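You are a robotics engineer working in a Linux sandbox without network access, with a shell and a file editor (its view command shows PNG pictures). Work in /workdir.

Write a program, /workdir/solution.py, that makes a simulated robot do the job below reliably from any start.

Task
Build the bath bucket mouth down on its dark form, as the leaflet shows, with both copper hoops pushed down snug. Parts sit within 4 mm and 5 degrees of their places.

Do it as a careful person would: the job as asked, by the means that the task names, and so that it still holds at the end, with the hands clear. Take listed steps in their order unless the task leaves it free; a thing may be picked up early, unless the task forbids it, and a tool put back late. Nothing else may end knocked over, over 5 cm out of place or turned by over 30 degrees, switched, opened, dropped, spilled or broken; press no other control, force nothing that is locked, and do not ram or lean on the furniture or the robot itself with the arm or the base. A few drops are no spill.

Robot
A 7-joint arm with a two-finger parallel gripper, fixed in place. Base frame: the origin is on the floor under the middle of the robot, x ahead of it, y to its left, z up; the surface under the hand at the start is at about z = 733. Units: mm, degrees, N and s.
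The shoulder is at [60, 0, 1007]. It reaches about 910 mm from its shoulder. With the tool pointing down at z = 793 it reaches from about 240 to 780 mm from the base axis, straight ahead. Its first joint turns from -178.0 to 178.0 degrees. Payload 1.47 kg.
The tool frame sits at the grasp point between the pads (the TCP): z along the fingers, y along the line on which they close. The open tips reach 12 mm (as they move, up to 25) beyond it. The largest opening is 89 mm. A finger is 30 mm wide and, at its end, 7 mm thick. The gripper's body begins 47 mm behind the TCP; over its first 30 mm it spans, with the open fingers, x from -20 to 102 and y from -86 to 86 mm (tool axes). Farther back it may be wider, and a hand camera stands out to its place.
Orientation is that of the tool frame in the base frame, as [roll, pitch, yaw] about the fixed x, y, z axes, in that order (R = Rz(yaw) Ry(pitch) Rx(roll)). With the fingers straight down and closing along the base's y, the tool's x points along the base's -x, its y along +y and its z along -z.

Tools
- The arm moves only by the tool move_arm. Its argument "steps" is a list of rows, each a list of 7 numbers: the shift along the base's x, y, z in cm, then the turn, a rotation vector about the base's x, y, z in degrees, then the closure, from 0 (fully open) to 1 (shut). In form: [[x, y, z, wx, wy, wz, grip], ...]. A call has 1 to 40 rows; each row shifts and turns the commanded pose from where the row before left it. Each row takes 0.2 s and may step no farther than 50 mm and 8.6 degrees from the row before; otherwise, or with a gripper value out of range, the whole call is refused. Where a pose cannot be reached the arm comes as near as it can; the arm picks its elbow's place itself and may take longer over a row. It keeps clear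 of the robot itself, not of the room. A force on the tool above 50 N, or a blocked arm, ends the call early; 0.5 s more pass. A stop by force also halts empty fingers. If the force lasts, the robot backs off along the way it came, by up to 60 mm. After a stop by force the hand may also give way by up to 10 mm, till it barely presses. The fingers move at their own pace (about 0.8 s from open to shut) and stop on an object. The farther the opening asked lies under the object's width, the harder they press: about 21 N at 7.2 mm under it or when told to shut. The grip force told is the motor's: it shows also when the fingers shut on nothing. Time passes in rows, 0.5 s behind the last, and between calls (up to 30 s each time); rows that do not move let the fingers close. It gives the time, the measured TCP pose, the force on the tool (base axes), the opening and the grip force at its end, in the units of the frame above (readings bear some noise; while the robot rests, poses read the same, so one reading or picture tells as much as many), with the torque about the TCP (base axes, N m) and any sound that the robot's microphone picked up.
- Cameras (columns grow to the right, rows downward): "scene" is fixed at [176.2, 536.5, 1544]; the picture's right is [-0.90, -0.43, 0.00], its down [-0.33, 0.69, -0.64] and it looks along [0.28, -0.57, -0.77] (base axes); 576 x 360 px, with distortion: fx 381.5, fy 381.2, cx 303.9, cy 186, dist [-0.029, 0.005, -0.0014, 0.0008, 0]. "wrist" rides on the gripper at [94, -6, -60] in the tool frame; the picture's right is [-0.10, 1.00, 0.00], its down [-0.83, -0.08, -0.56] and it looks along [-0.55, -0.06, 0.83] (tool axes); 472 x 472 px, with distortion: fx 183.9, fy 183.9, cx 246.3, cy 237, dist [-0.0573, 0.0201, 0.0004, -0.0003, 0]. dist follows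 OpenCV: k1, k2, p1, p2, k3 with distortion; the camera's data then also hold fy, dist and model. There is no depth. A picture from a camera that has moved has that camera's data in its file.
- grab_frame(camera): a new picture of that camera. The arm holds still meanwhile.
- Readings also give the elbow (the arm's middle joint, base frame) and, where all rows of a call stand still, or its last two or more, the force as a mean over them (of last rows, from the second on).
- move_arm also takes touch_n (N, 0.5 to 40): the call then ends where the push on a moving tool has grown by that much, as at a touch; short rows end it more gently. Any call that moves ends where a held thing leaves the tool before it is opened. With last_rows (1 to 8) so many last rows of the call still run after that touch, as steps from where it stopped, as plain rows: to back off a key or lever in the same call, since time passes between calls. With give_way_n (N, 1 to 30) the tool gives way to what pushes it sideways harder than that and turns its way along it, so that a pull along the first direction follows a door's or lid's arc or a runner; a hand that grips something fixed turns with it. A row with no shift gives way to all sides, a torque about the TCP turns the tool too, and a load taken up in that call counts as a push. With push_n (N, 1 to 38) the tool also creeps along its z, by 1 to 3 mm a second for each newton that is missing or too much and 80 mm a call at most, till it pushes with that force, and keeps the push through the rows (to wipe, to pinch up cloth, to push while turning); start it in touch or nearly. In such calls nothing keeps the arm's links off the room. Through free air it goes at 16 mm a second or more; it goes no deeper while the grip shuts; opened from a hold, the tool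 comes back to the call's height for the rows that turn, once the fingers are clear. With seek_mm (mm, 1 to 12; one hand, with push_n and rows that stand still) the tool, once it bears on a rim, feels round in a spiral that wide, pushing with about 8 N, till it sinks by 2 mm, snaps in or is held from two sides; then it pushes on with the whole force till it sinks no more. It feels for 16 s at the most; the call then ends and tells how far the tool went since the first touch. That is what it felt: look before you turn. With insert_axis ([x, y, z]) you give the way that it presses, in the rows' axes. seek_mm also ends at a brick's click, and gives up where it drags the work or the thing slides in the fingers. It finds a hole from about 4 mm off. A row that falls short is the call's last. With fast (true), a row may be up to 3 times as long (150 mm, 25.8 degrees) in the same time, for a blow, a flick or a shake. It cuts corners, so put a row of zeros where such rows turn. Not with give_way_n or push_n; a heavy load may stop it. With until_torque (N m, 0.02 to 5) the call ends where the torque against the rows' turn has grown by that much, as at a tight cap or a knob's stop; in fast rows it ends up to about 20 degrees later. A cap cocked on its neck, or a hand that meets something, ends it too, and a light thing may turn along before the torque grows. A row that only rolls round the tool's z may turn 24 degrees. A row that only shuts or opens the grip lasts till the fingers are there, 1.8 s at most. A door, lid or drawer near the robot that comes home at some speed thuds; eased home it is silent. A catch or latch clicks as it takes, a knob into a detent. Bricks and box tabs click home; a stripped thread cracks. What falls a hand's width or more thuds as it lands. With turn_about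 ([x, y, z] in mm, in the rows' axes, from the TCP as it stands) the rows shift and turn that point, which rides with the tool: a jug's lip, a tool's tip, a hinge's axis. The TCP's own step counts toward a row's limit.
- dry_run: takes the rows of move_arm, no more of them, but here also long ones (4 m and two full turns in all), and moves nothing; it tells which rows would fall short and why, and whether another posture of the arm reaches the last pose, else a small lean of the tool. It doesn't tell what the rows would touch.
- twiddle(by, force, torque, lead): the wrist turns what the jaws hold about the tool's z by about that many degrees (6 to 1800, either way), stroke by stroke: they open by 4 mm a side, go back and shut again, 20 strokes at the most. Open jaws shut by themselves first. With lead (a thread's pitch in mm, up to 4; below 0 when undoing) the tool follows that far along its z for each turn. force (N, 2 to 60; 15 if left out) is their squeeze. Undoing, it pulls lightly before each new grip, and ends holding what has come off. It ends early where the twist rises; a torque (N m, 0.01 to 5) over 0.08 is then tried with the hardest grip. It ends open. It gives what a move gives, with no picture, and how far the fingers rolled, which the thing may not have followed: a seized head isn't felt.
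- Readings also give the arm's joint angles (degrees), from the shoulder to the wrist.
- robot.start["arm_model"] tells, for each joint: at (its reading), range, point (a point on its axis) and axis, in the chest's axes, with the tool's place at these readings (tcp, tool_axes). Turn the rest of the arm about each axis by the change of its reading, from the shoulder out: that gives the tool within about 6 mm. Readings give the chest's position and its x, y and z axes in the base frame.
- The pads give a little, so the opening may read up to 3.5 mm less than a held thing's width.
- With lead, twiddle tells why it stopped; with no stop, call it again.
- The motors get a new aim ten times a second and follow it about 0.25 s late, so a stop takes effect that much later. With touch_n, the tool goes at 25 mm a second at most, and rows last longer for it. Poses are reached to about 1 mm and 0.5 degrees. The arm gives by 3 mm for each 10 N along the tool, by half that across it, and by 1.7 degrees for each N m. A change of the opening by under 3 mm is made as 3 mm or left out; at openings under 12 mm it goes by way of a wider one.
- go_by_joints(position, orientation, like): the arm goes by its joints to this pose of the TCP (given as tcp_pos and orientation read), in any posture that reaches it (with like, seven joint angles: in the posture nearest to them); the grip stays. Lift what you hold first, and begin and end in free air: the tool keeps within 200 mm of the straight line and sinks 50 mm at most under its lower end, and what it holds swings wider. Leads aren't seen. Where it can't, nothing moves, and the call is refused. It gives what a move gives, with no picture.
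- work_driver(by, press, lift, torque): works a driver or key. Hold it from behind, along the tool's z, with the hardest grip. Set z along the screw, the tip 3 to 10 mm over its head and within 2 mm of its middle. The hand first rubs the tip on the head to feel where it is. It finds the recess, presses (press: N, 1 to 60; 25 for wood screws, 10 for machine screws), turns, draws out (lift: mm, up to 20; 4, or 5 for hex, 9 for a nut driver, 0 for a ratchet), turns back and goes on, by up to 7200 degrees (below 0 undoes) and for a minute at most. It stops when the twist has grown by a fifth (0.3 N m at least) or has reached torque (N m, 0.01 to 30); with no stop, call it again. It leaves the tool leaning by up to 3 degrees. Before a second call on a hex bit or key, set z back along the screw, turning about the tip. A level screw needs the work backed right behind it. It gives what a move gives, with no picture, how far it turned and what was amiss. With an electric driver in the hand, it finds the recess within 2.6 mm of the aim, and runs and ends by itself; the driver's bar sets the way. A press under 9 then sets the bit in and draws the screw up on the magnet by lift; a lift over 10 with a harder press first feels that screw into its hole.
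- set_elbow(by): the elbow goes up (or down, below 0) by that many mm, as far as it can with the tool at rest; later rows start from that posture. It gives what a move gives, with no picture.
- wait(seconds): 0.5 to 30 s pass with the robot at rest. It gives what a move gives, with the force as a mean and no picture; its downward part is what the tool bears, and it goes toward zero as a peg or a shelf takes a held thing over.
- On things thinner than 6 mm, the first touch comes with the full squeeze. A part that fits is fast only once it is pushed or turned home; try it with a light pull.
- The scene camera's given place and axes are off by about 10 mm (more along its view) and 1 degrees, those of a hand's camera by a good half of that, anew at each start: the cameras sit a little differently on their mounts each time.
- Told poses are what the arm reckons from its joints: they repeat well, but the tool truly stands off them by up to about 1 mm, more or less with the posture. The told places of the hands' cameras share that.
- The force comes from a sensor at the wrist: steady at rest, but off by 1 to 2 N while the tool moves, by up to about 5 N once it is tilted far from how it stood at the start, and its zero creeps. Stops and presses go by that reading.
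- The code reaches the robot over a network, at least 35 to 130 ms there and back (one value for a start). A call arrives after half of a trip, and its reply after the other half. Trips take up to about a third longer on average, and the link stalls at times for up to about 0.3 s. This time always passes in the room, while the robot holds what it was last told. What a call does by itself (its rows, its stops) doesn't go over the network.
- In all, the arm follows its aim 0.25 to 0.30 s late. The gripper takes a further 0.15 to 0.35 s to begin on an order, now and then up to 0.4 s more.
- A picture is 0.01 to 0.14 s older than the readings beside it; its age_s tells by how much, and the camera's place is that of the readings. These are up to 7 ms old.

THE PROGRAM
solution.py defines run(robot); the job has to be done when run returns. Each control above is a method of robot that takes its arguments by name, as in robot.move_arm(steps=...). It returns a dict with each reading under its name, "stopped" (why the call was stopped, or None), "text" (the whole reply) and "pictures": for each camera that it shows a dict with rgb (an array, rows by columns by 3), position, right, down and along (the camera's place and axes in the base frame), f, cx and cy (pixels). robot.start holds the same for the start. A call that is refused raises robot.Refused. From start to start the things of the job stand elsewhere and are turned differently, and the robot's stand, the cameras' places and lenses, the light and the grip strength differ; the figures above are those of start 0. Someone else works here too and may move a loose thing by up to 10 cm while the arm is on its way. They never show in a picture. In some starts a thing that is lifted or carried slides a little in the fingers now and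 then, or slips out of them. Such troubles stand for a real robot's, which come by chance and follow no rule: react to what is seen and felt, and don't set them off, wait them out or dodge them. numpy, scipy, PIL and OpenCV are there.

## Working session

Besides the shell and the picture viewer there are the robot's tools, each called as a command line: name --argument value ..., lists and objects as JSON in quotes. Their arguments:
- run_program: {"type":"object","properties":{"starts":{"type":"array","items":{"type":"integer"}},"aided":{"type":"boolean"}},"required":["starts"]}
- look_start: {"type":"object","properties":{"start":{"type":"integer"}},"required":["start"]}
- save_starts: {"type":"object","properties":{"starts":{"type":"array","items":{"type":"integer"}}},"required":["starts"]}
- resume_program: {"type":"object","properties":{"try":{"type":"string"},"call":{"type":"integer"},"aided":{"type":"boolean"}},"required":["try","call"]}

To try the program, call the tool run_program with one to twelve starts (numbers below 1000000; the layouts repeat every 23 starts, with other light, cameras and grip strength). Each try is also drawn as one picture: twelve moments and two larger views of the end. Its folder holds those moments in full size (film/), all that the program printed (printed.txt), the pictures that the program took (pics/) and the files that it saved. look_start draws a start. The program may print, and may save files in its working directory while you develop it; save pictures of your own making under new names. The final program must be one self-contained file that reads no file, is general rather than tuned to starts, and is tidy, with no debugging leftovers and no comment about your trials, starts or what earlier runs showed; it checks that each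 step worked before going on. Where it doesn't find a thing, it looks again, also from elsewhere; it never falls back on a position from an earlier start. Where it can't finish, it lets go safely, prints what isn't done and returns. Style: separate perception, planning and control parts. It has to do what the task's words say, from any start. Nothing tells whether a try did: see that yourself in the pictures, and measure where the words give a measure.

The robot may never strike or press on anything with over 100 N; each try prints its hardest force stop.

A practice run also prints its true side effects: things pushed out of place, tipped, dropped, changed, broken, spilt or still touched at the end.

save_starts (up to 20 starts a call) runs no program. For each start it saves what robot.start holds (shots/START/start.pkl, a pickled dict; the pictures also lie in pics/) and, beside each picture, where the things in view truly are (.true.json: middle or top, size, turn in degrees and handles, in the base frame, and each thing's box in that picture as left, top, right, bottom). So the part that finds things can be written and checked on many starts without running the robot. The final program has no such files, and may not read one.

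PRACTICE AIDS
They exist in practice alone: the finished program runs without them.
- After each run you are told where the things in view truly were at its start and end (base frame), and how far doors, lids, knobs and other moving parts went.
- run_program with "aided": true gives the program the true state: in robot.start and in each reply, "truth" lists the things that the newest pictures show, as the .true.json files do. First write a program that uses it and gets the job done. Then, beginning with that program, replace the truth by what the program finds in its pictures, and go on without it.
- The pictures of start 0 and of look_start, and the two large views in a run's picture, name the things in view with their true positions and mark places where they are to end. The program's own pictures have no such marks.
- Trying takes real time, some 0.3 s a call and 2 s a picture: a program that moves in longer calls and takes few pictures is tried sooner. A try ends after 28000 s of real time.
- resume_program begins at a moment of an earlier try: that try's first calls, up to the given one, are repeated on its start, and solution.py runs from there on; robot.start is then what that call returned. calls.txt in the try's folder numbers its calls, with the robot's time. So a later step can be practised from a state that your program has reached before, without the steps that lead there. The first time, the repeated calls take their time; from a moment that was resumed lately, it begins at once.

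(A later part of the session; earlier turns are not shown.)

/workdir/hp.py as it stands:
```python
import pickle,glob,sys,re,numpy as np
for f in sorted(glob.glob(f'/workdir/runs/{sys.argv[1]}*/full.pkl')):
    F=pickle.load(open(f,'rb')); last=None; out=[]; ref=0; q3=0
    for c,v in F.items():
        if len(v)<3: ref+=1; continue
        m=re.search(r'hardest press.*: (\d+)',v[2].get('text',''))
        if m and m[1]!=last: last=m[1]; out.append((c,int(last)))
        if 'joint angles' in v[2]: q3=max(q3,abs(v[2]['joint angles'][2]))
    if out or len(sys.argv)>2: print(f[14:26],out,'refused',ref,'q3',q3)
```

run_program --starts '[74,88,75,79,73,82,87,89,90,81,76,91]'

```text
start 74: the program ran to its end; ended at 1345 s after 853 calls; force stops 0; side effects: none; picture: runs/039_start74/film.png
truly, at the start (base frame, mm): bucket bottom middle [161.0, 503.0, 822.0], turned -136.0 degrees; bucket stave middle [361.0, 585.0, 796.0], turned 53.0 degrees; bucket stave middle [308.0, 595.0, 796.0], turned 136.0 degrees; bucket stave middle [281.0, 621.0, 796.0], turned 136.0 degrees; bucket stave middle [288.0, 722.0, 743.0], turned -3.0 degrees; bucket stave middle [226.0, 673.0, 796.0], turned 136.0 degrees; bucket stave middle [167.0, 700.0, 768.0], turned 136.0 degrees; bucket stave middle [510.0, 283.0, 751.0], turned -129.0 degrees; bucket stave middle [594.0, 321.0, 796.0], turned -44.0 degrees; bucket stave middle [621.0, 295.0, 796.0], turned -44.0 degrees; bucket stave middle [648.0, 269.0, 796.0], turned -44.0 degrees; bucket stave middle [676.0, 243.0, 796.0], turned -44.0 degrees; bucket stave middle [704.0, 216.0, 796.0], turned -44.0 degrees; large copper hoop middle [161.0, 503.0, 754.0], turned 134.0 degrees; small copper hoop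 middle [566.0, 127.0, 754.0], turned 32.0 degrees; bucket form middle [379.0, 383.0, 788.0], turned -44.0 degrees
truly, at the end (base frame, mm): bucket bottom middle [379.0, 383.0, 835.0], turned 76.0 degrees; bucket stave middle [321.0, 322.0, 807.0], turned -134.0 degrees; bucket stave middle [355.0, 464.0, 807.0], turned 106.0 degrees; bucket stave middle [403.0, 302.0, 807.0], turned -74.0 degrees; bucket stave middle [298.0, 359.0, 807.0], turned -164.0 degrees; bucket stave middle [359.0, 301.0, 808.0], turned -104.0 degrees; bucket stave middle [318.0, 441.0, 807.0], turned 136.0 degrees; bucket stave middle [297.0, 403.0, 807.0], turned 166.0 degrees; bucket stave middle [399.0, 465.0, 807.0], turned 76.0 degrees; bucket stave middle [461.0, 407.0, 807.0], turned 16.0 degrees; bucket stave middle [438.0, 444.0, 807.0], turned 46.0 degrees; bucket stave middle [461.0, 363.0, 807.0], turned -14.0 degrees; bucket stave middle [440.0, 324.0, 807.0], turned -44.0 degrees; large copper hoop middle [379.0, 383.0, 784.0], turned -59.0 degrees; small copper hoop middle [379.0, 383.0, 833.0], turned -163.0 degrees; bucket form middle [379.0, 383.0, 788.0], turned -44.0 degrees
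Trouble: a part is not where it was.
missing 0

start 88: the program ran to its end; ended at 1173 s after 766 calls; force stops 0; side effects: none; picture: runs/039_start88/film.png
truly, at the start (base frame, mm): bucket bottom middle [397.0, 189.0, 821.0], turned -175.0 degrees; bucket stave middle [565.0, 117.0, 793.0], turned 94.0 degrees; bucket stave middle [571.0, 158.0, 793.0], turned 94.0 degrees; bucket stave middle [568.0, 198.0, 793.0], turned 94.0 degrees; bucket stave middle [585.0, 264.0, 794.0], turned 94.0 degrees; bucket stave middle [657.0, 240.0, 737.0], turned -47.0 degrees; bucket stave middle [520.0, 321.0, 793.0], turned 150.0 degrees; bucket stave middle [415.0, -210.0, 746.0], turned 132.0 degrees; bucket stave middle [602.0, -260.0, 793.0], turned -86.0 degrees; bucket stave middle [605.0, -300.0, 793.0], turned -86.0 degrees; bucket stave middle [608.0, -339.0, 793.0], turned -86.0 degrees; bucket stave middle [611.0, -379.0, 793.0], turned -86.0 degrees; bucket stave middle [614.0, -419.0, 793.0], turned -86.0 degrees; large copper hoop middle [378.0, 254.0, 749.0], turned -88.0 degrees; small copper hoop middle [446.0, -372.0, 749.0], turned -163.0 degrees; bucket form middle [477.0, -59.0, 785.0], turned -86.0 degrees
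truly, at the end (base frame, mm): bucket bottom middle [477.0, -59.0, 835.0], turned -26.0 degrees; bucket stave middle [471.0, 30.0, 805.0], turned 94.0 degrees; bucket stave middle [438.0, -140.0, 805.0], turned -116.0 degrees; bucket stave middle [403.0, -109.0, 806.0], turned -146.0 degrees; bucket stave middle [388.0, -66.0, 805.0], turned -176.0 degrees; bucket stave middle [396.0, -20.0, 805.0], turned 154.0 degrees; bucket stave middle [558.0, -98.0, 805.0], turned -26.0 degrees; bucket stave middle [427.0, 15.0, 805.0], turned 124.0 degrees; bucket stave middle [551.0, -9.0, 805.0], turned 34.0 degrees; bucket stave middle [516.0, 22.0, 805.0], turned 64.0 degrees; bucket stave middle [483.0, -149.0, 806.0], turned -86.0 degrees; bucket stave middle [566.0, -53.0, 805.0], turned 4.0 degrees; bucket stave middle [527.0, -133.0, 806.0], turned -56.0 degrees; large copper hoop middle [477.0, -59.0, 781.0], turned 4.0 degrees; small copper hoop middle [477.0, -60.0, 833.0], turned -69.0 degrees; bucket form middle [477.0, -59.0, 785.0], turned -86.0 degrees
missing 0

start 75: the program ran to its end; ended at 1536 s after 787 calls; force stops 0; side effects: none; picture: runs/039_start75/film.png
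truly, at the start (base frame, mm): bucket bottom middle [440.0, 164.0, 817.0], turned 174.0 degrees; bucket stave middle [671.0, 186.0, 738.0], turned 62.0 degrees; bucket stave middle [578.0, 89.0, 790.0], turned 85.0 degrees; bucket stave middle [595.0, 125.0, 790.0], turned 84.0 degrees; bucket stave middle [599.0, 162.0, 790.0], turned 84.0 degrees; bucket stave middle [603.0, 199.0, 790.0], turned 84.0 degrees; bucket stave middle [470.0, 302.0, 742.0], turned -77.0 degrees; bucket stave middle [556.0, -265.0, 790.0], turned -96.0 degrees; bucket stave middle [552.0, -302.0, 790.0], turned -96.0 degrees; bucket stave middle [463.0, -293.0, 753.0], turned -49.0 degrees; bucket stave middle [544.0, -376.0, 790.0], turned -96.0 degrees; bucket stave middle [540.0, -413.0, 790.0], turned -96.0 degrees; bucket stave middle [486.0, -245.0, 747.0], turned 151.0 degrees; large copper hoop middle [440.0, 164.0, 749.0], turned 84.0 degrees; small copper hoop middle [371.0, -390.0, 749.0], turned 76.0 degrees; bucket form middle [470.0, -97.0, 783.0], turned -96.0 degrees
truly, at the end (base frame, mm): bucket bottom middle [470.0, -97.0, 829.0], turned 144.0 degrees; bucket stave middle [402.0, -48.0, 801.0], turned 144.0 degrees; bucket stave middle [421.0, -165.0, 801.0], turned -126.0 degrees; bucket stave middle [504.0, -173.0, 801.0], turned -66.0 degrees; bucket stave middle [546.0, -63.0, 802.0], turned 24.0 degrees; bucket stave middle [393.0, -131.0, 801.0], turned -156.0 degrees; bucket stave middle [478.0, -14.0, 802.0], turned 84.0 degrees; bucket stave middle [538.0, -146.0, 801.0], turned -36.0 degrees; bucket stave middle [553.0, -105.0, 801.0], turned -6.0 degrees; bucket stave middle [519.0, -29.0, 802.0], turned 54.0 degrees; bucket stave middle [386.0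, -88.0, 801.0], turned 174.0 degrees; bucket stave middle [461.0, -180.0, 801.0], turned -96.0 degrees; bucket stave middle [435.0, -21.0, 802.0], turned 114.0 degrees; large copper hoop middle [470.0, -97.0, 779.0], turned -11.0 degrees; small copper hoop middle [470.0, -96.0, 827.0], turned -21.0 degrees; bucket form middle [470.0, -97.0, 783.0], turned -96.0 degrees
missing 0

start 79: the program ran to its end; ended at 1856 s after 1161 calls; force stops 0; side effects: none; picture: runs/039_start79/film.png
truly, at the start (base frame, mm): bucket bottom middle [188.0, 544.0, 820.0], turned -142.0 degrees; bucket stave middle [384.0, 566.0, 792.0], turned 128.0 degrees; bucket stave middle [360.0, 598.0, 792.0], turned 128.0 degrees; bucket stave middle [335.0, 629.0, 792.0], turned 128.0 degrees; bucket stave middle [393.0, 644.0, 743.0], turned 60.0 degrees; bucket stave middle [389.0, 727.0, 737.0], turned 156.0 degrees; bucket stave middle [261.0, 722.0, 792.0], turned 128.0 degrees; bucket stave middle [593.0, 304.0, 792.0], turned -52.0 degrees; bucket stave middle [618.0, 273.0, 792.0], turned -52.0 degrees; bucket stave middle [642.0, 242.0, 792.0], turned -52.0 degrees; bucket stave middle [667.0, 211.0, 792.0], turned -52.0 degrees; bucket stave middle [691.0, 180.0, 792.0], turned -52.0 degrees; bucket stave middle [716.0, 149.0, 792.0], turned -52.0 degrees; large copper hoop middle [188.0, 544.0, 748.0], turned 128.0 degrees; small copper hoop middle [523.0, 112.0, 748.0], turned -153.0 degrees
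truly, at the end (base frame, mm): bucket bottom middle [404.0, 368.0, 833.0], turned -112.0 degrees; bucket stave middle [348.0, 437.0, 804.0], turned 128.0 degrees; bucket stave middle [473.0, 423.0, 804.0], turned 38.0 degrees; bucket stave middle [390.0, 455.0, 804.0], turned 98.0 degrees; bucket stave middle [321.0, 400.0, 804.0], turned 158.0 degrees; bucket stave middle [316.0, 354.0, 804.0], turned -172.0 degrees; bucket stave middle [436.0, 450.0, 804.0], turned 68.0 degrees; bucket stave middle [486.0, 335.0, 804.0], turned -22.0 degrees; bucket stave middle [334.0, 312.0, 804.0], turned -142.0 degrees; bucket stave middle [459.0, 298.0, 804.0], turned -52.0 degrees; bucket stave middle [491.0, 381.0, 804.0], turned 8.0 degrees; bucket stave middle [417.0, 280.0, 804.0], turned -82.0 degrees; bucket stave middle [371.0, 285.0, 804.0], turned -112.0 degrees; large copper hoop middle [404.0, 368.0, 781.0], turned 45.0 degrees; small copper hoop middle [403.0, 368.0, 832.0], turned 127.0 degrees; bucket form middle [404.0, 368.0, 784.0], turned -52.0 degrees
Trouble: no stave that can be gripped is in sight.
Trouble: no stave that can be gripped is in sight.
Trouble: no stave that can be gripped is in sight.
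Trouble: no stave that can be gripped is in sight.
missing 0

start 73: the program ran to its end; ended at 1850 s after 1212 calls; force stops 0; side effects: none; picture: runs/039_start73/film.png
truly, at the start (base frame, mm): bucket bottom middle [171.0, 562.0, 814.0], turned -141.0 degrees; bucket stave middle [367.0, 587.0, 785.0], turned 128.0 degrees; bucket stave middle [342.0, 618.0, 785.0], turned 129.0 degrees; bucket stave middle [317.0, 649.0, 785.0], turned 129.0 degrees; bucket stave middle [292.0, 679.0, 785.0], turned 129.0 degrees; bucket stave middle [337.0, 791.0, 730.0], turned -146.0 degrees; bucket stave middle [107.0, 764.0, 730.0], turned -12.0 degrees; bucket stave middle [580.0, 326.0, 785.0], turned -51.0 degrees; bucket stave middle [605.0, 295.0, 785.0], turned -51.0 degrees; bucket stave middle [622.0, 258.0, 785.0], turned -50.0 degrees; bucket stave middle [645.0, 226.0, 785.0], turned -51.0 degrees; bucket stave middle [680.0, 203.0, 785.0], turned -51.0 degrees; bucket stave middle [705.0, 172.0, 785.0], turned -51.0 degrees; large copper hoop middle [193.0, 567.0, 741.0], turned 102.0 degrees; small copper hoop middle [532.0, 118.0, 741.0], turned 171.0 degrees
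truly, at the end (base frame, mm): bucket bottom middle [386.0, 383.0, 827.0], turned 70.0 degrees; bucket stave middle [415.0, 473.0, 797.0], turned 69.0 degrees; bucket stave middle [478.0, 404.0, 797.0], turned 11.0 degrees; bucket stave middle [320.0, 326.0, 798.0], turned -140.0 degrees; bucket stave middle [362.0, 299.0, 798.0], turned -109.0 degrees; bucket stave middle [336.0, 790.0, 730.0], turned -146.0 degrees; bucket stave middle [107.0, 764.0, 730.0], turned -12.0 degrees; bucket stave middle [475.0, 358.0, 797.0], turned -20.0 degrees; bucket stave middle [449.0, 320.0, 797.0], turned -50.0 degrees; bucket stave middle [329.0, 455.0, 797.0], turned 131.0 degrees; bucket stave middle [409.0, 298.0, 798.0], turned -79.0 degrees; bucket stave middle [456.0, 447.0, 797.0], turned 39.0 degrees; bucket stave middle [370.0, 476.0, 797.0], turned 101.0 degrees; large copper hoop middle [193.0, 567.0, 741.0], turned 102.0 degrees; small copper hoop middle [532.0, 118.0, 741.0], turned 171.0 degrees; bucket form middle [389.0, 388.0, 778.0], turned -51.0 degrees
Trouble: the part is not between the fingers.
Trouble: the fingers have no room to push.
Trouble: the bottom is not in sight.
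Trouble: the bottom is not in sight.
Trouble: the bottom is not in sight.
Trouble: the bottom is not in sight.
Trouble: the bottom is not in sight.
Trouble: the bottom is not in sight.
Trouble: the bottom is not in sight.
Trouble: the bottom is not in sight.
Trouble: the bottom is not in sight.
missing 9

start 82: the program ran to its end; ended at 1308 s after 851 calls; force stops 0; side effects: none; picture: runs/039_start82/film.png
truly, at the start (base frame, mm): bucket bottom middle [177.0, 483.0, 822.0], turned -132.0 degrees; bucket stave middle [315.0, 454.0, 750.0], turned 57.0 degrees; bucket stave middle [333.0, 561.0, 795.0], turned 138.0 degrees; bucket stave middle [378.0, 654.0, 742.0], turned 172.0 degrees; bucket stave middle [314.0, 711.0, 742.0], turned -177.0 degrees; bucket stave middle [248.0, 638.0, 795.0], turned 138.0 degrees; bucket stave middle [148.0, 663.0, 748.0], turned -61.0 degrees; bucket stave middle [601.0, 316.0, 795.0], turned -42.0 degrees; bucket stave middle [629.0, 290.0, 795.0], turned -42.0 degrees; bucket stave middle [657.0, 264.0, 795.0], turned -42.0 degrees; bucket stave middle [686.0, 239.0, 795.0], turned -42.0 degrees; bucket stave middle [714.0, 213.0, 795.0], turned -42.0 degrees; bucket stave middle [742.0, 187.0, 795.0], turned -42.0 degrees; large copper hoop middle [177.0, 483.0, 753.0], turned 138.0 degrees; small copper hoop middle [557.0, 134.0, 753.0], turned -35.0 degrees; bucket form middle [410.0, 348.0, 788.0], turned -42.0 degrees
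truly, at the end (base frame, mm): bucket bottom middle [410.0, 348.0, 835.0], turned 18.0 degrees; bucket stave middle [384.0, 430.0, 807.0], turned 108.0 degrees; bucket stave middle [428.0, 432.0, 807.0], turned 78.0 degrees; bucket stave middle [326.0, 366.0, 807.0], turned 168.0 degrees; bucket stave middle [328.0, 322.0, 807.0], turned -162.0 degrees; bucket stave middle [494.0, 329.0, 807.0], turned -12.0 degrees; bucket stave middle [347.0, 406.0, 807.0], turned 138.0 degrees; bucket stave middle [474.0, 290.0, 807.0], turned -42.0 degrees; bucket stave middle [436.0, 266.0, 807.0], turned -72.0 degrees; bucket stave middle [468.0, 411.0, 807.0], turned 48.0 degrees; bucket stave middle [352.0, 284.0, 807.0], turned -132.0 degrees; bucket stave middle [392.0, 264.0, 807.0], turned -102.0 degrees; bucket stave middle [492.0, 374.0, 807.0], turned 18.0 degrees; large copper hoop middle [410.0, 348.0, 784.0], turned -58.0 degrees; small copper hoop middle [410.0, 348.0, 833.0], turned 133.0 degrees; bucket form middle [410.0, 348.0, 788.0], turned -42.0 degrees
missing 0

start 87: the program ran to its end; ended at 1474 s after 926 calls; force stops 0; side effects: none; picture: runs/039_start87/film.png
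truly, at the start (base frame, mm): bucket bottom middle [178.0, 565.0, 816.0], turned -135.0 degrees; bucket stave middle [359.0, 607.0, 789.0], turned 135.0 degrees; bucket stave middle [333.0, 634.0, 789.0], turned 135.0 degrees; bucket stave middle [307.0, 660.0, 789.0], turned 135.0 degrees; bucket stave middle [289.0, 771.0, 739.0], turned -118.0 degrees; bucket stave middle [254.0, 713.0, 789.0], turned 135.0 degrees; bucket stave middle [186.0, 782.0, 740.0], turned -73.0 degrees; bucket stave middle [533.0, 344.0, 746.0], turned -103.0 degrees; bucket stave middle [608.0, 357.0, 789.0], turned -45.0 degrees; bucket stave middle [634.0, 331.0, 789.0], turned -45.0 degrees; bucket stave middle [661.0, 305.0, 789.0], turned -45.0 degrees; bucket stave middle [687.0, 278.0, 789.0], turned -45.0 degrees; bucket stave middle [713.0, 252.0, 789.0], turned -45.0 degrees; large copper hoop middle [132.0, 576.0, 748.0], turned -145.0 degrees; small copper hoop middle [552.0, 117.0, 748.0], turned -145.0 degrees
truly, at the end (base frame, mm): bucket bottom middle [398.0, 423.0, 828.0], turned -105.0 degrees; bucket stave middle [420.0, 504.0, 801.0], turned 75.0 degrees; bucket stave middle [339.0, 364.0, 800.0], turned -135.0 degrees; bucket stave middle [376.0, 343.0, 800.0], turned -105.0 degrees; bucket stave middle [317.0, 402.0, 800.0], turned -165.0 degrees; bucket stave middle [457.0, 482.0, 801.0], turned 45.0 degrees; bucket stave middle [317.0, 445.0, 800.0], turned 165.0 degrees; bucket stave middle [339.0, 482.0, 800.0], turned 135.0 degrees; bucket stave middle [479.0, 445.0, 801.0], turned 15.0 degrees; bucket stave middle [377.0, 504.0, 801.0], turned 105.0 degrees; bucket stave middle [457.0, 364.0, 801.0], turned -45.0 degrees; bucket stave middle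 [479.0, 401.0, 801.0], turned -15.0 degrees; bucket stave middle [419.0, 342.0, 800.0], turned -75.0 degrees; large copper hoop middle [398.0, 423.0, 779.0], turned 40.0 degrees; small copper hoop middle [398.0, 423.0, 826.0], turned 78.0 degrees; bucket form middle [398.0, 423.0, 782.0], turned -45.0 degrees
missing 0

start 89: the program ran to its end; ended at 2022 s after 1283 calls; force stops 0; side effects: none; picture: runs/039_start89/film.png
truly, at the start (base frame, mm): bucket bottom middle [410.0, 358.0, 810.0], turned -174.0 degrees; bucket stave middle [583.0, 254.0, 783.0], turned 96.0 degrees; bucket stave middle [579.0, 293.0, 783.0], turned 96.0 degrees; bucket stave middle [669.0, 361.0, 729.0], turned -165.0 degrees; bucket stave middle [571.0, 369.0, 783.0], turned 96.0 degrees; bucket stave middle [568.0, 408.0, 783.0], turned 96.0 degrees; bucket stave middle [678.0, 504.0, 729.0], turned 177.0 degrees; bucket stave middle [631.0, -81.0, 783.0], turned 96.0 degrees; bucket stave middle [454.0, -82.0, 738.0], turned -37.0 degrees; bucket stave middle [622.0, -149.0, 783.0], turned -84.0 degrees; bucket stave middle [579.0, -34.0, 738.0], turned -124.0 degrees; bucket stave middle [629.0, -225.0, 783.0], turned -84.0 degrees; bucket stave middle [633.0, -264.0, 783.0], turned -84.0 degrees; large copper hoop middle [471.0, -253.0, 740.0], turned -10.0 degrees; small copper hoop middle [390.0, 337.0, 740.0], turned 172.0 degrees; bucket form middle [493.0, 81.0, 775.0], turned -84.0 degrees
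truly, at the end (base frame, mm): bucket bottom middle [493.0, 82.0, 823.0], turned 36.0 degrees; bucket stave middle [459.0, 1.0, 795.0], turned -115.0 degrees; bucket stave middle [503.0, -6.0, 795.0], turned -85.0 degrees; bucket stave middle [441.0, 151.0, 795.0], turned 126.0 degrees; bucket stave middle [579.0, 91.0, 795.0], turned 6.0 degrees; bucket stave middle [423.0, 29.0, 795.0], turned -144.0 degrees; bucket stave middle [795.0, 507.0, 729.0], turned -159.0 degrees; bucket stave middle [562.0, 134.0, 795.0], turned 36.0 degrees; bucket stave middle [527.0, 161.0, 795.0], turned 66.0 degrees; bucket stave middle [545.0, 11.0, 795.0], turned -55.0 degrees; bucket stave middle [483.0, 168.0, 795.0], turned 95.0 degrees; bucket stave middle [572.0, 46.0, 795.0], turned -24.0 degrees; bucket stave middle [406.0, 71.0, 795.0], turned -174.0 degrees; large copper hoop middle [471.0, -253.0, 740.0], turned -10.0 degrees; small copper hoop middle [390.0, 337.0, 740.0], turned 172.0 degrees; bucket form middle [493.0, 81.0, 775.0], turned -84.0 degrees
Trouble: the fingers met something on their way in.
Trouble: the part is not between the fingers.
Trouble: a move was stopped: stopped in row 3: the held thing left the tool; the commanded pose is now the measured one.
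Trouble: no stave that can be gripped is in sight.
Trouble: no stave that can be gripped is in sight.
Trouble: no stave that can be gripped is in sight.
Trouble: no stave that can be gripped is in sight.
Trouble: no stave that can be gripped is in sight.
Trouble: no stave that can be gripped is in sight.
Trouble: no stave that can be gripped is in sight.
Trouble: no stave that can be gripped is in sight.
missing 3

start 90: the program ran to its end; ended at 1954 s after 1291 calls; force stops 0; side effects: none; picture: runs/039_start90/film.png
truly, at the start (base frame, mm): bucket bottom middle [164.0, 544.0, 818.0], turned -134.0 degrees; bucket stave middle [343.0, 591.0, 791.0], turned 136.0 degrees; bucket stave middle [313.0, 750.0, 739.0], turned -95.0 degrees; bucket stave middle [289.0, 642.0, 791.0], turned 136.0 degrees; bucket stave middle [263.0, 668.0, 791.0], turned 136.0 degrees; bucket stave middle [236.0, 693.0, 791.0], turned 136.0 degrees; bucket stave middle [209.0, 719.0, 791.0], turned 136.0 degrees; bucket stave middle [572.0, 374.0, 791.0], turned -44.0 degrees; bucket stave middle [598.0, 349.0, 791.0], turned -44.0 degrees; bucket stave middle [407.0, 246.0, 748.0], turned -22.0 degrees; bucket stave middle [652.0, 297.0, 791.0], turned -43.0 degrees; bucket stave middle [626.0, 272.0, 791.0], turned -135.0 degrees; bucket stave middle [706.0, 246.0, 791.0], turned -44.0 degrees; large copper hoop middle [129.0, 543.0, 750.0], turned -4.0 degrees; small copper hoop middle [547.0, 174.0, 750.0], turned 37.0 degrees
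truly, at the end (base frame, mm): bucket bottom middle [387.0, 407.0, 830.0], turned -104.0 degrees; bucket stave middle [450.0, 353.0, 802.0], turned -44.0 degrees; bucket stave middle [305.0, 426.0, 802.0], turned 166.0 degrees; bucket stave middle [250.0, 586.0, 764.0], turned 150.0 degrees; bucket stave middle [331.0, 347.0, 803.0], turned -134.0 degrees; bucket stave middle [413.0, 329.0, 803.0], turned -74.0 degrees; bucket stave middle [369.0, 326.0, 802.0], turned -104.0 degrees; bucket stave middle [469.0, 392.0, 802.0], turned -14.0 degrees; bucket stave middle [467.0, 434.0, 802.0], turned 16.0 degrees; bucket stave middle [325.0, 465.0, 802.0], turned 136.0 degrees; bucket stave middle [443.0, 471.0, 802.0], turned 46.0 degrees; bucket stave middle [405.0, 491.0, 802.0], turned 76.0 degrees; bucket stave middle [362.0, 489.0, 802.0], turned 106.0 degrees; large copper hoop middle [129.0, 543.0, 750.0], turned -4.0 degrees; small copper hoop middle [547.0, 173.0, 750.0], turned 37.0 degrees; bucket form middle [387.0, 409.0, 784.0], turned -44.0 degrees
Trouble: the part is not between the fingers.
Trouble: a move was stopped: stopped in row 7: the held thing left the tool; the commanded pose is now the measured one.
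Trouble: a move was stopped: stopped in row 1: the held thing left the tool; the commanded pose is now the measured one.
Trouble: a part is not where it was.
Trouble: no stave that can be gripped is in sight.
Trouble: no stave that can be gripped is in sight.
Trouble: no stave that can be gripped is in sight.
Trouble: no stave that can be gripped is in sight.
Trouble: no stave that can be gripped is in sight.
Trouble: no stave that can be gripped is in sight.
Trouble: no stave that can be gripped is in sight.
Trouble: no stave that can be gripped is in sight.
missing 3

start 81: the program ran to its end; ended at 1563 s after 1017 calls; force stops 0; side effects: none; picture: runs/039_start81/film.png
truly, at the start (base frame, mm): bucket bottom middle [182.0, 502.0, 826.0], turned -135.0 degrees; bucket stave middle [374.0, 546.0, 798.0], turned 135.0 degrees; bucket stave middle [346.0, 574.0, 798.0], turned 135.0 degrees; bucket stave middle [318.0, 602.0, 798.0], turned 135.0 degrees; bucket stave middle [317.0, 711.0, 746.0], turned -91.0 degrees; bucket stave middle [263.0, 658.0, 798.0], turned 135.0 degrees; bucket stave middle [235.0, 686.0, 798.0], turned 135.0 degrees; bucket stave middle [610.0, 310.0, 798.0], turned -45.0 degrees; bucket stave middle [637.0, 282.0, 798.0], turned -45.0 degrees; bucket stave middle [665.0, 254.0, 798.0], turned -45.0 degrees; bucket stave middle [693.0, 226.0, 798.0], turned -45.0 degrees; bucket stave middle [721.0, 198.0, 798.0], turned -45.0 degrees; bucket stave middle [748.0, 170.0, 798.0], turned -45.0 degrees; large copper hoop middle [167.0, 520.0, 754.0], turned 63.0 degrees; small copper hoop middle [501.0, 94.0, 754.0], turned 34.0 degrees; bucket form middle [415.0, 352.0, 790.0], turned -45.0 degrees
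truly, at the end (base frame, mm): bucket bottom middle [415.0, 352.0, 839.0], turned 15.0 degrees; bucket stave middle [439.0, 267.0, 810.0], turned -75.0 degrees; bucket stave middle [390.0, 437.0, 810.0], turned 105.0 degrees; bucket stave middle [394.0, 266.0, 810.0], turned -105.0 degrees; bucket stave middle [329.0, 373.0, 810.0], turned 165.0 degrees; bucket stave middle [501.0, 330.0, 810.0], turned -15.0 degrees; bucket stave middle [479.0, 291.0, 810.0], turned -45.0 degrees; bucket stave middle [608.0, 382.0, 766.0], turned -171.0 degrees; bucket stave middle [500.0, 376.0, 810.0], turned 15.0 degrees; bucket stave middle [354.0, 287.0, 810.0], turned -135.0 degrees; bucket stave middle [436.0, 438.0, 810.0], turned 75.0 degrees; bucket stave middle [351.0, 413.0, 810.0], turned 135.0 degrees; bucket stave middle [476.0, 416.0, 810.0], turned 45.0 degrees; large copper hoop middle [167.0, 520.0, 754.0], turned 63.0 degrees; small copper hoop middle [501.0, 94.0, 754.0], turned 34.0 degrees; bucket form middle [415.0, 352.0, 790.0], turned -45.0 degrees
Trouble: a move was stopped: stopped in row 7: the held thing left the tool; the commanded pose is now the measured one.
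Trouble: no stave that can be gripped is in sight.
Trouble: no stave that can be gripped is in sight.
Trouble: no stave that can be gripped is in sight.
Trouble: no stave that can be gripped is in sight.
Trouble: no stave that can be gripped is in sight.
Trouble: no stave that can be gripped is in sight.
Trouble: no stave that can be gripped is in sight.
Trouble: no stave that can be gripped is in sight.
missing 3

start 76: the program ran to its end; ended at 1634 s after 1017 calls; force stops 0; side effects: none; picture: runs/039_start76/film.png
truly, at the start (base frame, mm): bucket bottom middle [104.0, 534.0, 815.0], turned -130.0 degrees; bucket stave middle [241.0, 732.0, 740.0], turned -73.0 degrees; bucket stave middle [253.0, 617.0, 789.0], turned 140.0 degrees; bucket stave middle [224.0, 642.0, 789.0], turned 140.0 degrees; bucket stave middle [189.0, 773.0, 740.0], turned -72.0 degrees; bucket stave middle [167.0, 690.0, 789.0], turned 140.0 degrees; bucket stave middle [52.0, 718.0, 736.0], turned -97.0 degrees; bucket stave middle [520.0, 417.0, 788.0], turned 75.0 degrees; bucket stave middle [555.0, 364.0, 789.0], turned -40.0 degrees; bucket stave middle [584.0, 340.0, 789.0], turned -40.0 degrees; bucket stave middle [622.0, 327.0, 789.0], turned -40.0 degrees; bucket stave middle [642.0, 291.0, 789.0], turned -40.0 degrees; bucket stave middle [418.0, 244.0, 744.0], turned 60.0 degrees; large copper hoop middle [104.0, 534.0, 747.0], turned 140.0 degrees; small copper hoop middle [541.0, 138.0, 747.0], turned 121.0 degrees; bucket form middle [338.0, 411.0, 781.0], turned -40.0 degrees
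truly, at the end (base frame, mm): bucket bottom middle [338.0, 412.0, 828.0], turned -100.0 degrees; bucket stave middle [273.0, 466.0, 800.0], turned 140.0 degrees; bucket stave middle [417.0, 440.0, 800.0], turned 20.0 degrees; bucket stave middle [421.0, 397.0, 800.0], turned -10.0 degrees; bucket stave middle [259.0, 382.0, 800.0], turned -160.0 degrees; bucket stave middle [402.0, 357.0, 800.0], turned -40.0 degrees; bucket stave middle [255.0, 426.0, 800.0], turned 170.0 degrees; bucket stave middle [353.0, 495.0, 800.0], turned 80.0 degrees; bucket stave middle [284.0, 347.0, 800.0], turned -130.0 degrees; bucket stave middle [392.0, 476.0, 800.0], turned 50.0 degrees; bucket stave middle [367.0, 332.0, 800.0], turned -70.0 degrees; bucket stave middle [323.0, 328.0, 800.0], turned -100.0 degrees; bucket stave middle [309.0, 491.0, 800.0], turned 110.0 degrees; large copper hoop middle [338.0, 412.0, 778.0], turned -51.0 degrees; small copper hoop middle [338.0, 411.0, 826.0], turned -70.0 degrees; bucket form middle [338.0, 412.0, 781.0], turned -40.0 degrees
Trouble: a part is not where it was.
Trouble: a move was stopped: stopped in row 4: the held thing left the tool; the commanded pose is now the measured one.
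missing 0

start 91: the program ran to its end; ended at 2101 s after 1402 calls; force stops 0; side effects: none; picture: runs/039_start91/film.png
truly, at the start (base frame, mm): bucket bottom middle [204.0, 448.0, 813.0], turned -136.0 degrees; bucket stave middle [397.0, 489.0, 785.0], turned 134.0 degrees; bucket stave middle [369.0, 518.0, 785.0], turned 135.0 degrees; bucket stave middle [299.0, 363.0, 739.0], turned 80.0 degrees; bucket stave middle [315.0, 575.0, 785.0], turned 134.0 degrees; bucket stave middle [359.0, 633.0, 733.0], turned -99.0 degrees; bucket stave middle [201.0, 672.0, 779.0], turned -130.0 degrees; bucket stave middle [629.0, 247.0, 785.0], turned -46.0 degrees; bucket stave middle [656.0, 219.0, 785.0], turned -46.0 degrees; bucket stave middle [683.0, 190.0, 785.0], turned -46.0 degrees; bucket stave middle [711.0, 162.0, 785.0], turned -46.0 degrees; bucket stave middle [738.0, 133.0, 785.0], turned -46.0 degrees; bucket stave middle [765.0, 105.0, 785.0], turned -46.0 degrees; large copper hoop middle [191.0, 452.0, 741.0], turned -63.0 degrees; small copper hoop middle [609.0, 61.0, 741.0], turned 41.0 degrees; bucket form middle [434.0, 293.0, 777.0], turned -46.0 degrees
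truly, at the end (base frame, mm): bucket bottom middle [434.0, 293.0, 826.0], turned 14.0 degrees; bucket stave middle [414.0, 379.0, 797.0], turned 104.0 degrees; bucket stave middle [521.0, 314.0, 797.0], turned 14.0 degrees; bucket stave middle [373.0, 357.0, 797.0], turned 134.0 degrees; bucket stave middle [499.0, 354.0, 797.0], turned 44.0 degrees; bucket stave middle [349.0, 272.0, 797.0], turned -166.0 degrees; bucket stave middle [350.0, 318.0, 797.0], turned 164.0 degrees; bucket stave middle [410.0, 208.0, 797.0], turned -106.0 degrees; bucket stave middle [371.0, 232.0, 797.0], turned -136.0 degrees; bucket stave middle [519.0, 268.0, 797.0], turned -16.0 degrees; bucket stave middle [455.0, 207.0, 797.0], turned -76.0 degrees; bucket stave middle [459.0, 378.0, 797.0], turned 74.0 degrees; bucket stave middle [496.0, 229.0, 797.0], turned -46.0 degrees; large copper hoop middle [435.0, 293.0, 774.0], turned -141.0 degrees; small copper hoop middle [435.0, 293.0, 825.0], turned -103.0 degrees; bucket form middle [435.0, 293.0, 777.0], turned -46.0 degrees
Trouble: a stave's foot did not go into its groove.
Trouble: a stave's foot did not go into its groove.
Trouble: a move was stopped: the held thing left the tool; the commanded pose is now the measured one.
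missing 0
```

```bash
cd /workdir; python hp.py 039; grep -h REFUSED runs/039*/trace.txt | cut -c12-230 | sort | uniq -c | sort -rn | head -4; t() { grep -v "  load\|touch 5 [0-5]\.\|band\|touch 8 1\.\|touch \(9\..\|10.0\) 1\." runs/039_start$1/trace.txt | awk -v a=$2 -v b=$3 '$1>=a && $1<=b' | cut -c1-190; }; grep -n TROUBLE runs/039_start73/trace.txt | head -3; t 73 360 620
```

```text
     16 REFUSED it found no way there; nothing moved
103: 396   578 TROUBLE the part is not between the fingers
139: 635   943 TROUBLE the fingers have no room to push
146: 699  1013 TROUBLE the bottom is not in sight
 363   523   seen 0.7 [-0.4 -0.5  0. ] [-0.2 -0.2  0.2] [  98 -247   52] h90 x0.1 z1.0
 368   532  picked True 10.9 10.73 [-0.1  0.5  0.6]
 373   542   touch 4 5.56 [-0.6  1.3  0.8] stopped in row 8: the force on
 383   554 STEP stave 11
 383   554  pick [214 345  -3] h-5 x1.0 z-0.0 c25 -> [ 109 -253   31] h-90 x1.0 z0.0
 390   568   seen 0.8 [-0.2  0.2 -0. ] [-0.   0.1 -0.3] [214 345  -3] h-5 x1.0 z-0.0
 395   577   touch 10.0 10.91 [0.4 0.6 0.8] stopped in row 7: the held thi
 396   578 TROUBLE the part is not between the fingers
 442   635   board [0. 0. 0.] [0. 0. 0.]
 461   657   review 6 [] 6 0.45 r 0.54 t -3.64 max [2.7 8.1 0.4]
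 461   657 survey 6 ['[ 4 89 64] h-86 x0.1 z1.0', '[47 77 64] h-118 x0.1 z1.0', '[-49 -76  64] h61 x0.1 z1.0', '[-82 -40  65] h28 x0.1 z1.0', '[-91   5  64] h-1 x0.0 z1.0', '[-38 265   6] h6
 461   657 STEP stave 1
 461   657  pick [-91   5  64] h-1 x0.0 z1.0 c0 -> [-90  -2  64] h-0 x0.1 z1.0
 468   701  picked True 10.9 10.73 [-0.1  0.7  0.6]
 469   704   touch 6 1.18 [-0.9  0.8  0.5] 
 470   705   touch 10 2.7 [ 0.1 -0.5  4.8] 
 492   729   review 6 [] 6 0.45 r 0.41 t -0.84 max [1.6 4.1 0.3]
 492   729 STEP stave 2
 492   729  pick [-82 -40  65] h28 x0.1 z1.0 c10 -> [-76 -47  64] h30 x0.1 z1.0
 499   750  picked True 10.9 10.73 [-0.2  0.7  0.6]
 501   754   touch 10 4.3 [-0.9  0.6  0.5] stopped in row 3: the force on
 523   778   review 6 [] 6 0.48 r 0.62 t -0.25 max [1.1 3.7 0.2]
 523   778 STEP stave 3
 523   778  pick [-49 -76  64] h61 x0.1 z1.0 c0 -> [-43 -79  64] h60 x0.1 z1.0
 530   798  picked True 10.9 10.73 [-0.3  1.   0.5]
 532   802   touch 10 4.65 [-3.   0.   9.1] 
 554   827   review 6 [] 7 0.49 r 0.38 t 0.54 max [1.  1.3 0.3]
 554   827 STEP stave 7
 554   827  pick [91 -2 64] h179 x0.1 z1.0 c0 -> [90  2 64] h180 x0.1 z1.0
 561   844  picked True 10.9 10.73 [-0.1  1.   0.7]
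 563   847   touch 10 1.62 [-0.8  0.2  4. ] 
 585   871   review 6 [] 8 0.55 r 0.64 t 1.21 max [2.1 2.6 0.3]
 585   871 STEP stave 8
 585   871  pick [79 44 64] h-151 x0.1 z1.0 c0 -> [76 47 64] h-150 x0.1 z1.0
 592   890  picked True 10.9 10.73 [0.  0.3 0.4]
 594   893   touch 10 2.97 [ 0.7 -0.7  4.4] 
 616   918   review 6 [] 7 0.49 r 1.21 t 1.49 max [4.5 3.7 0.3]
 616   918 STEP the bottom
```

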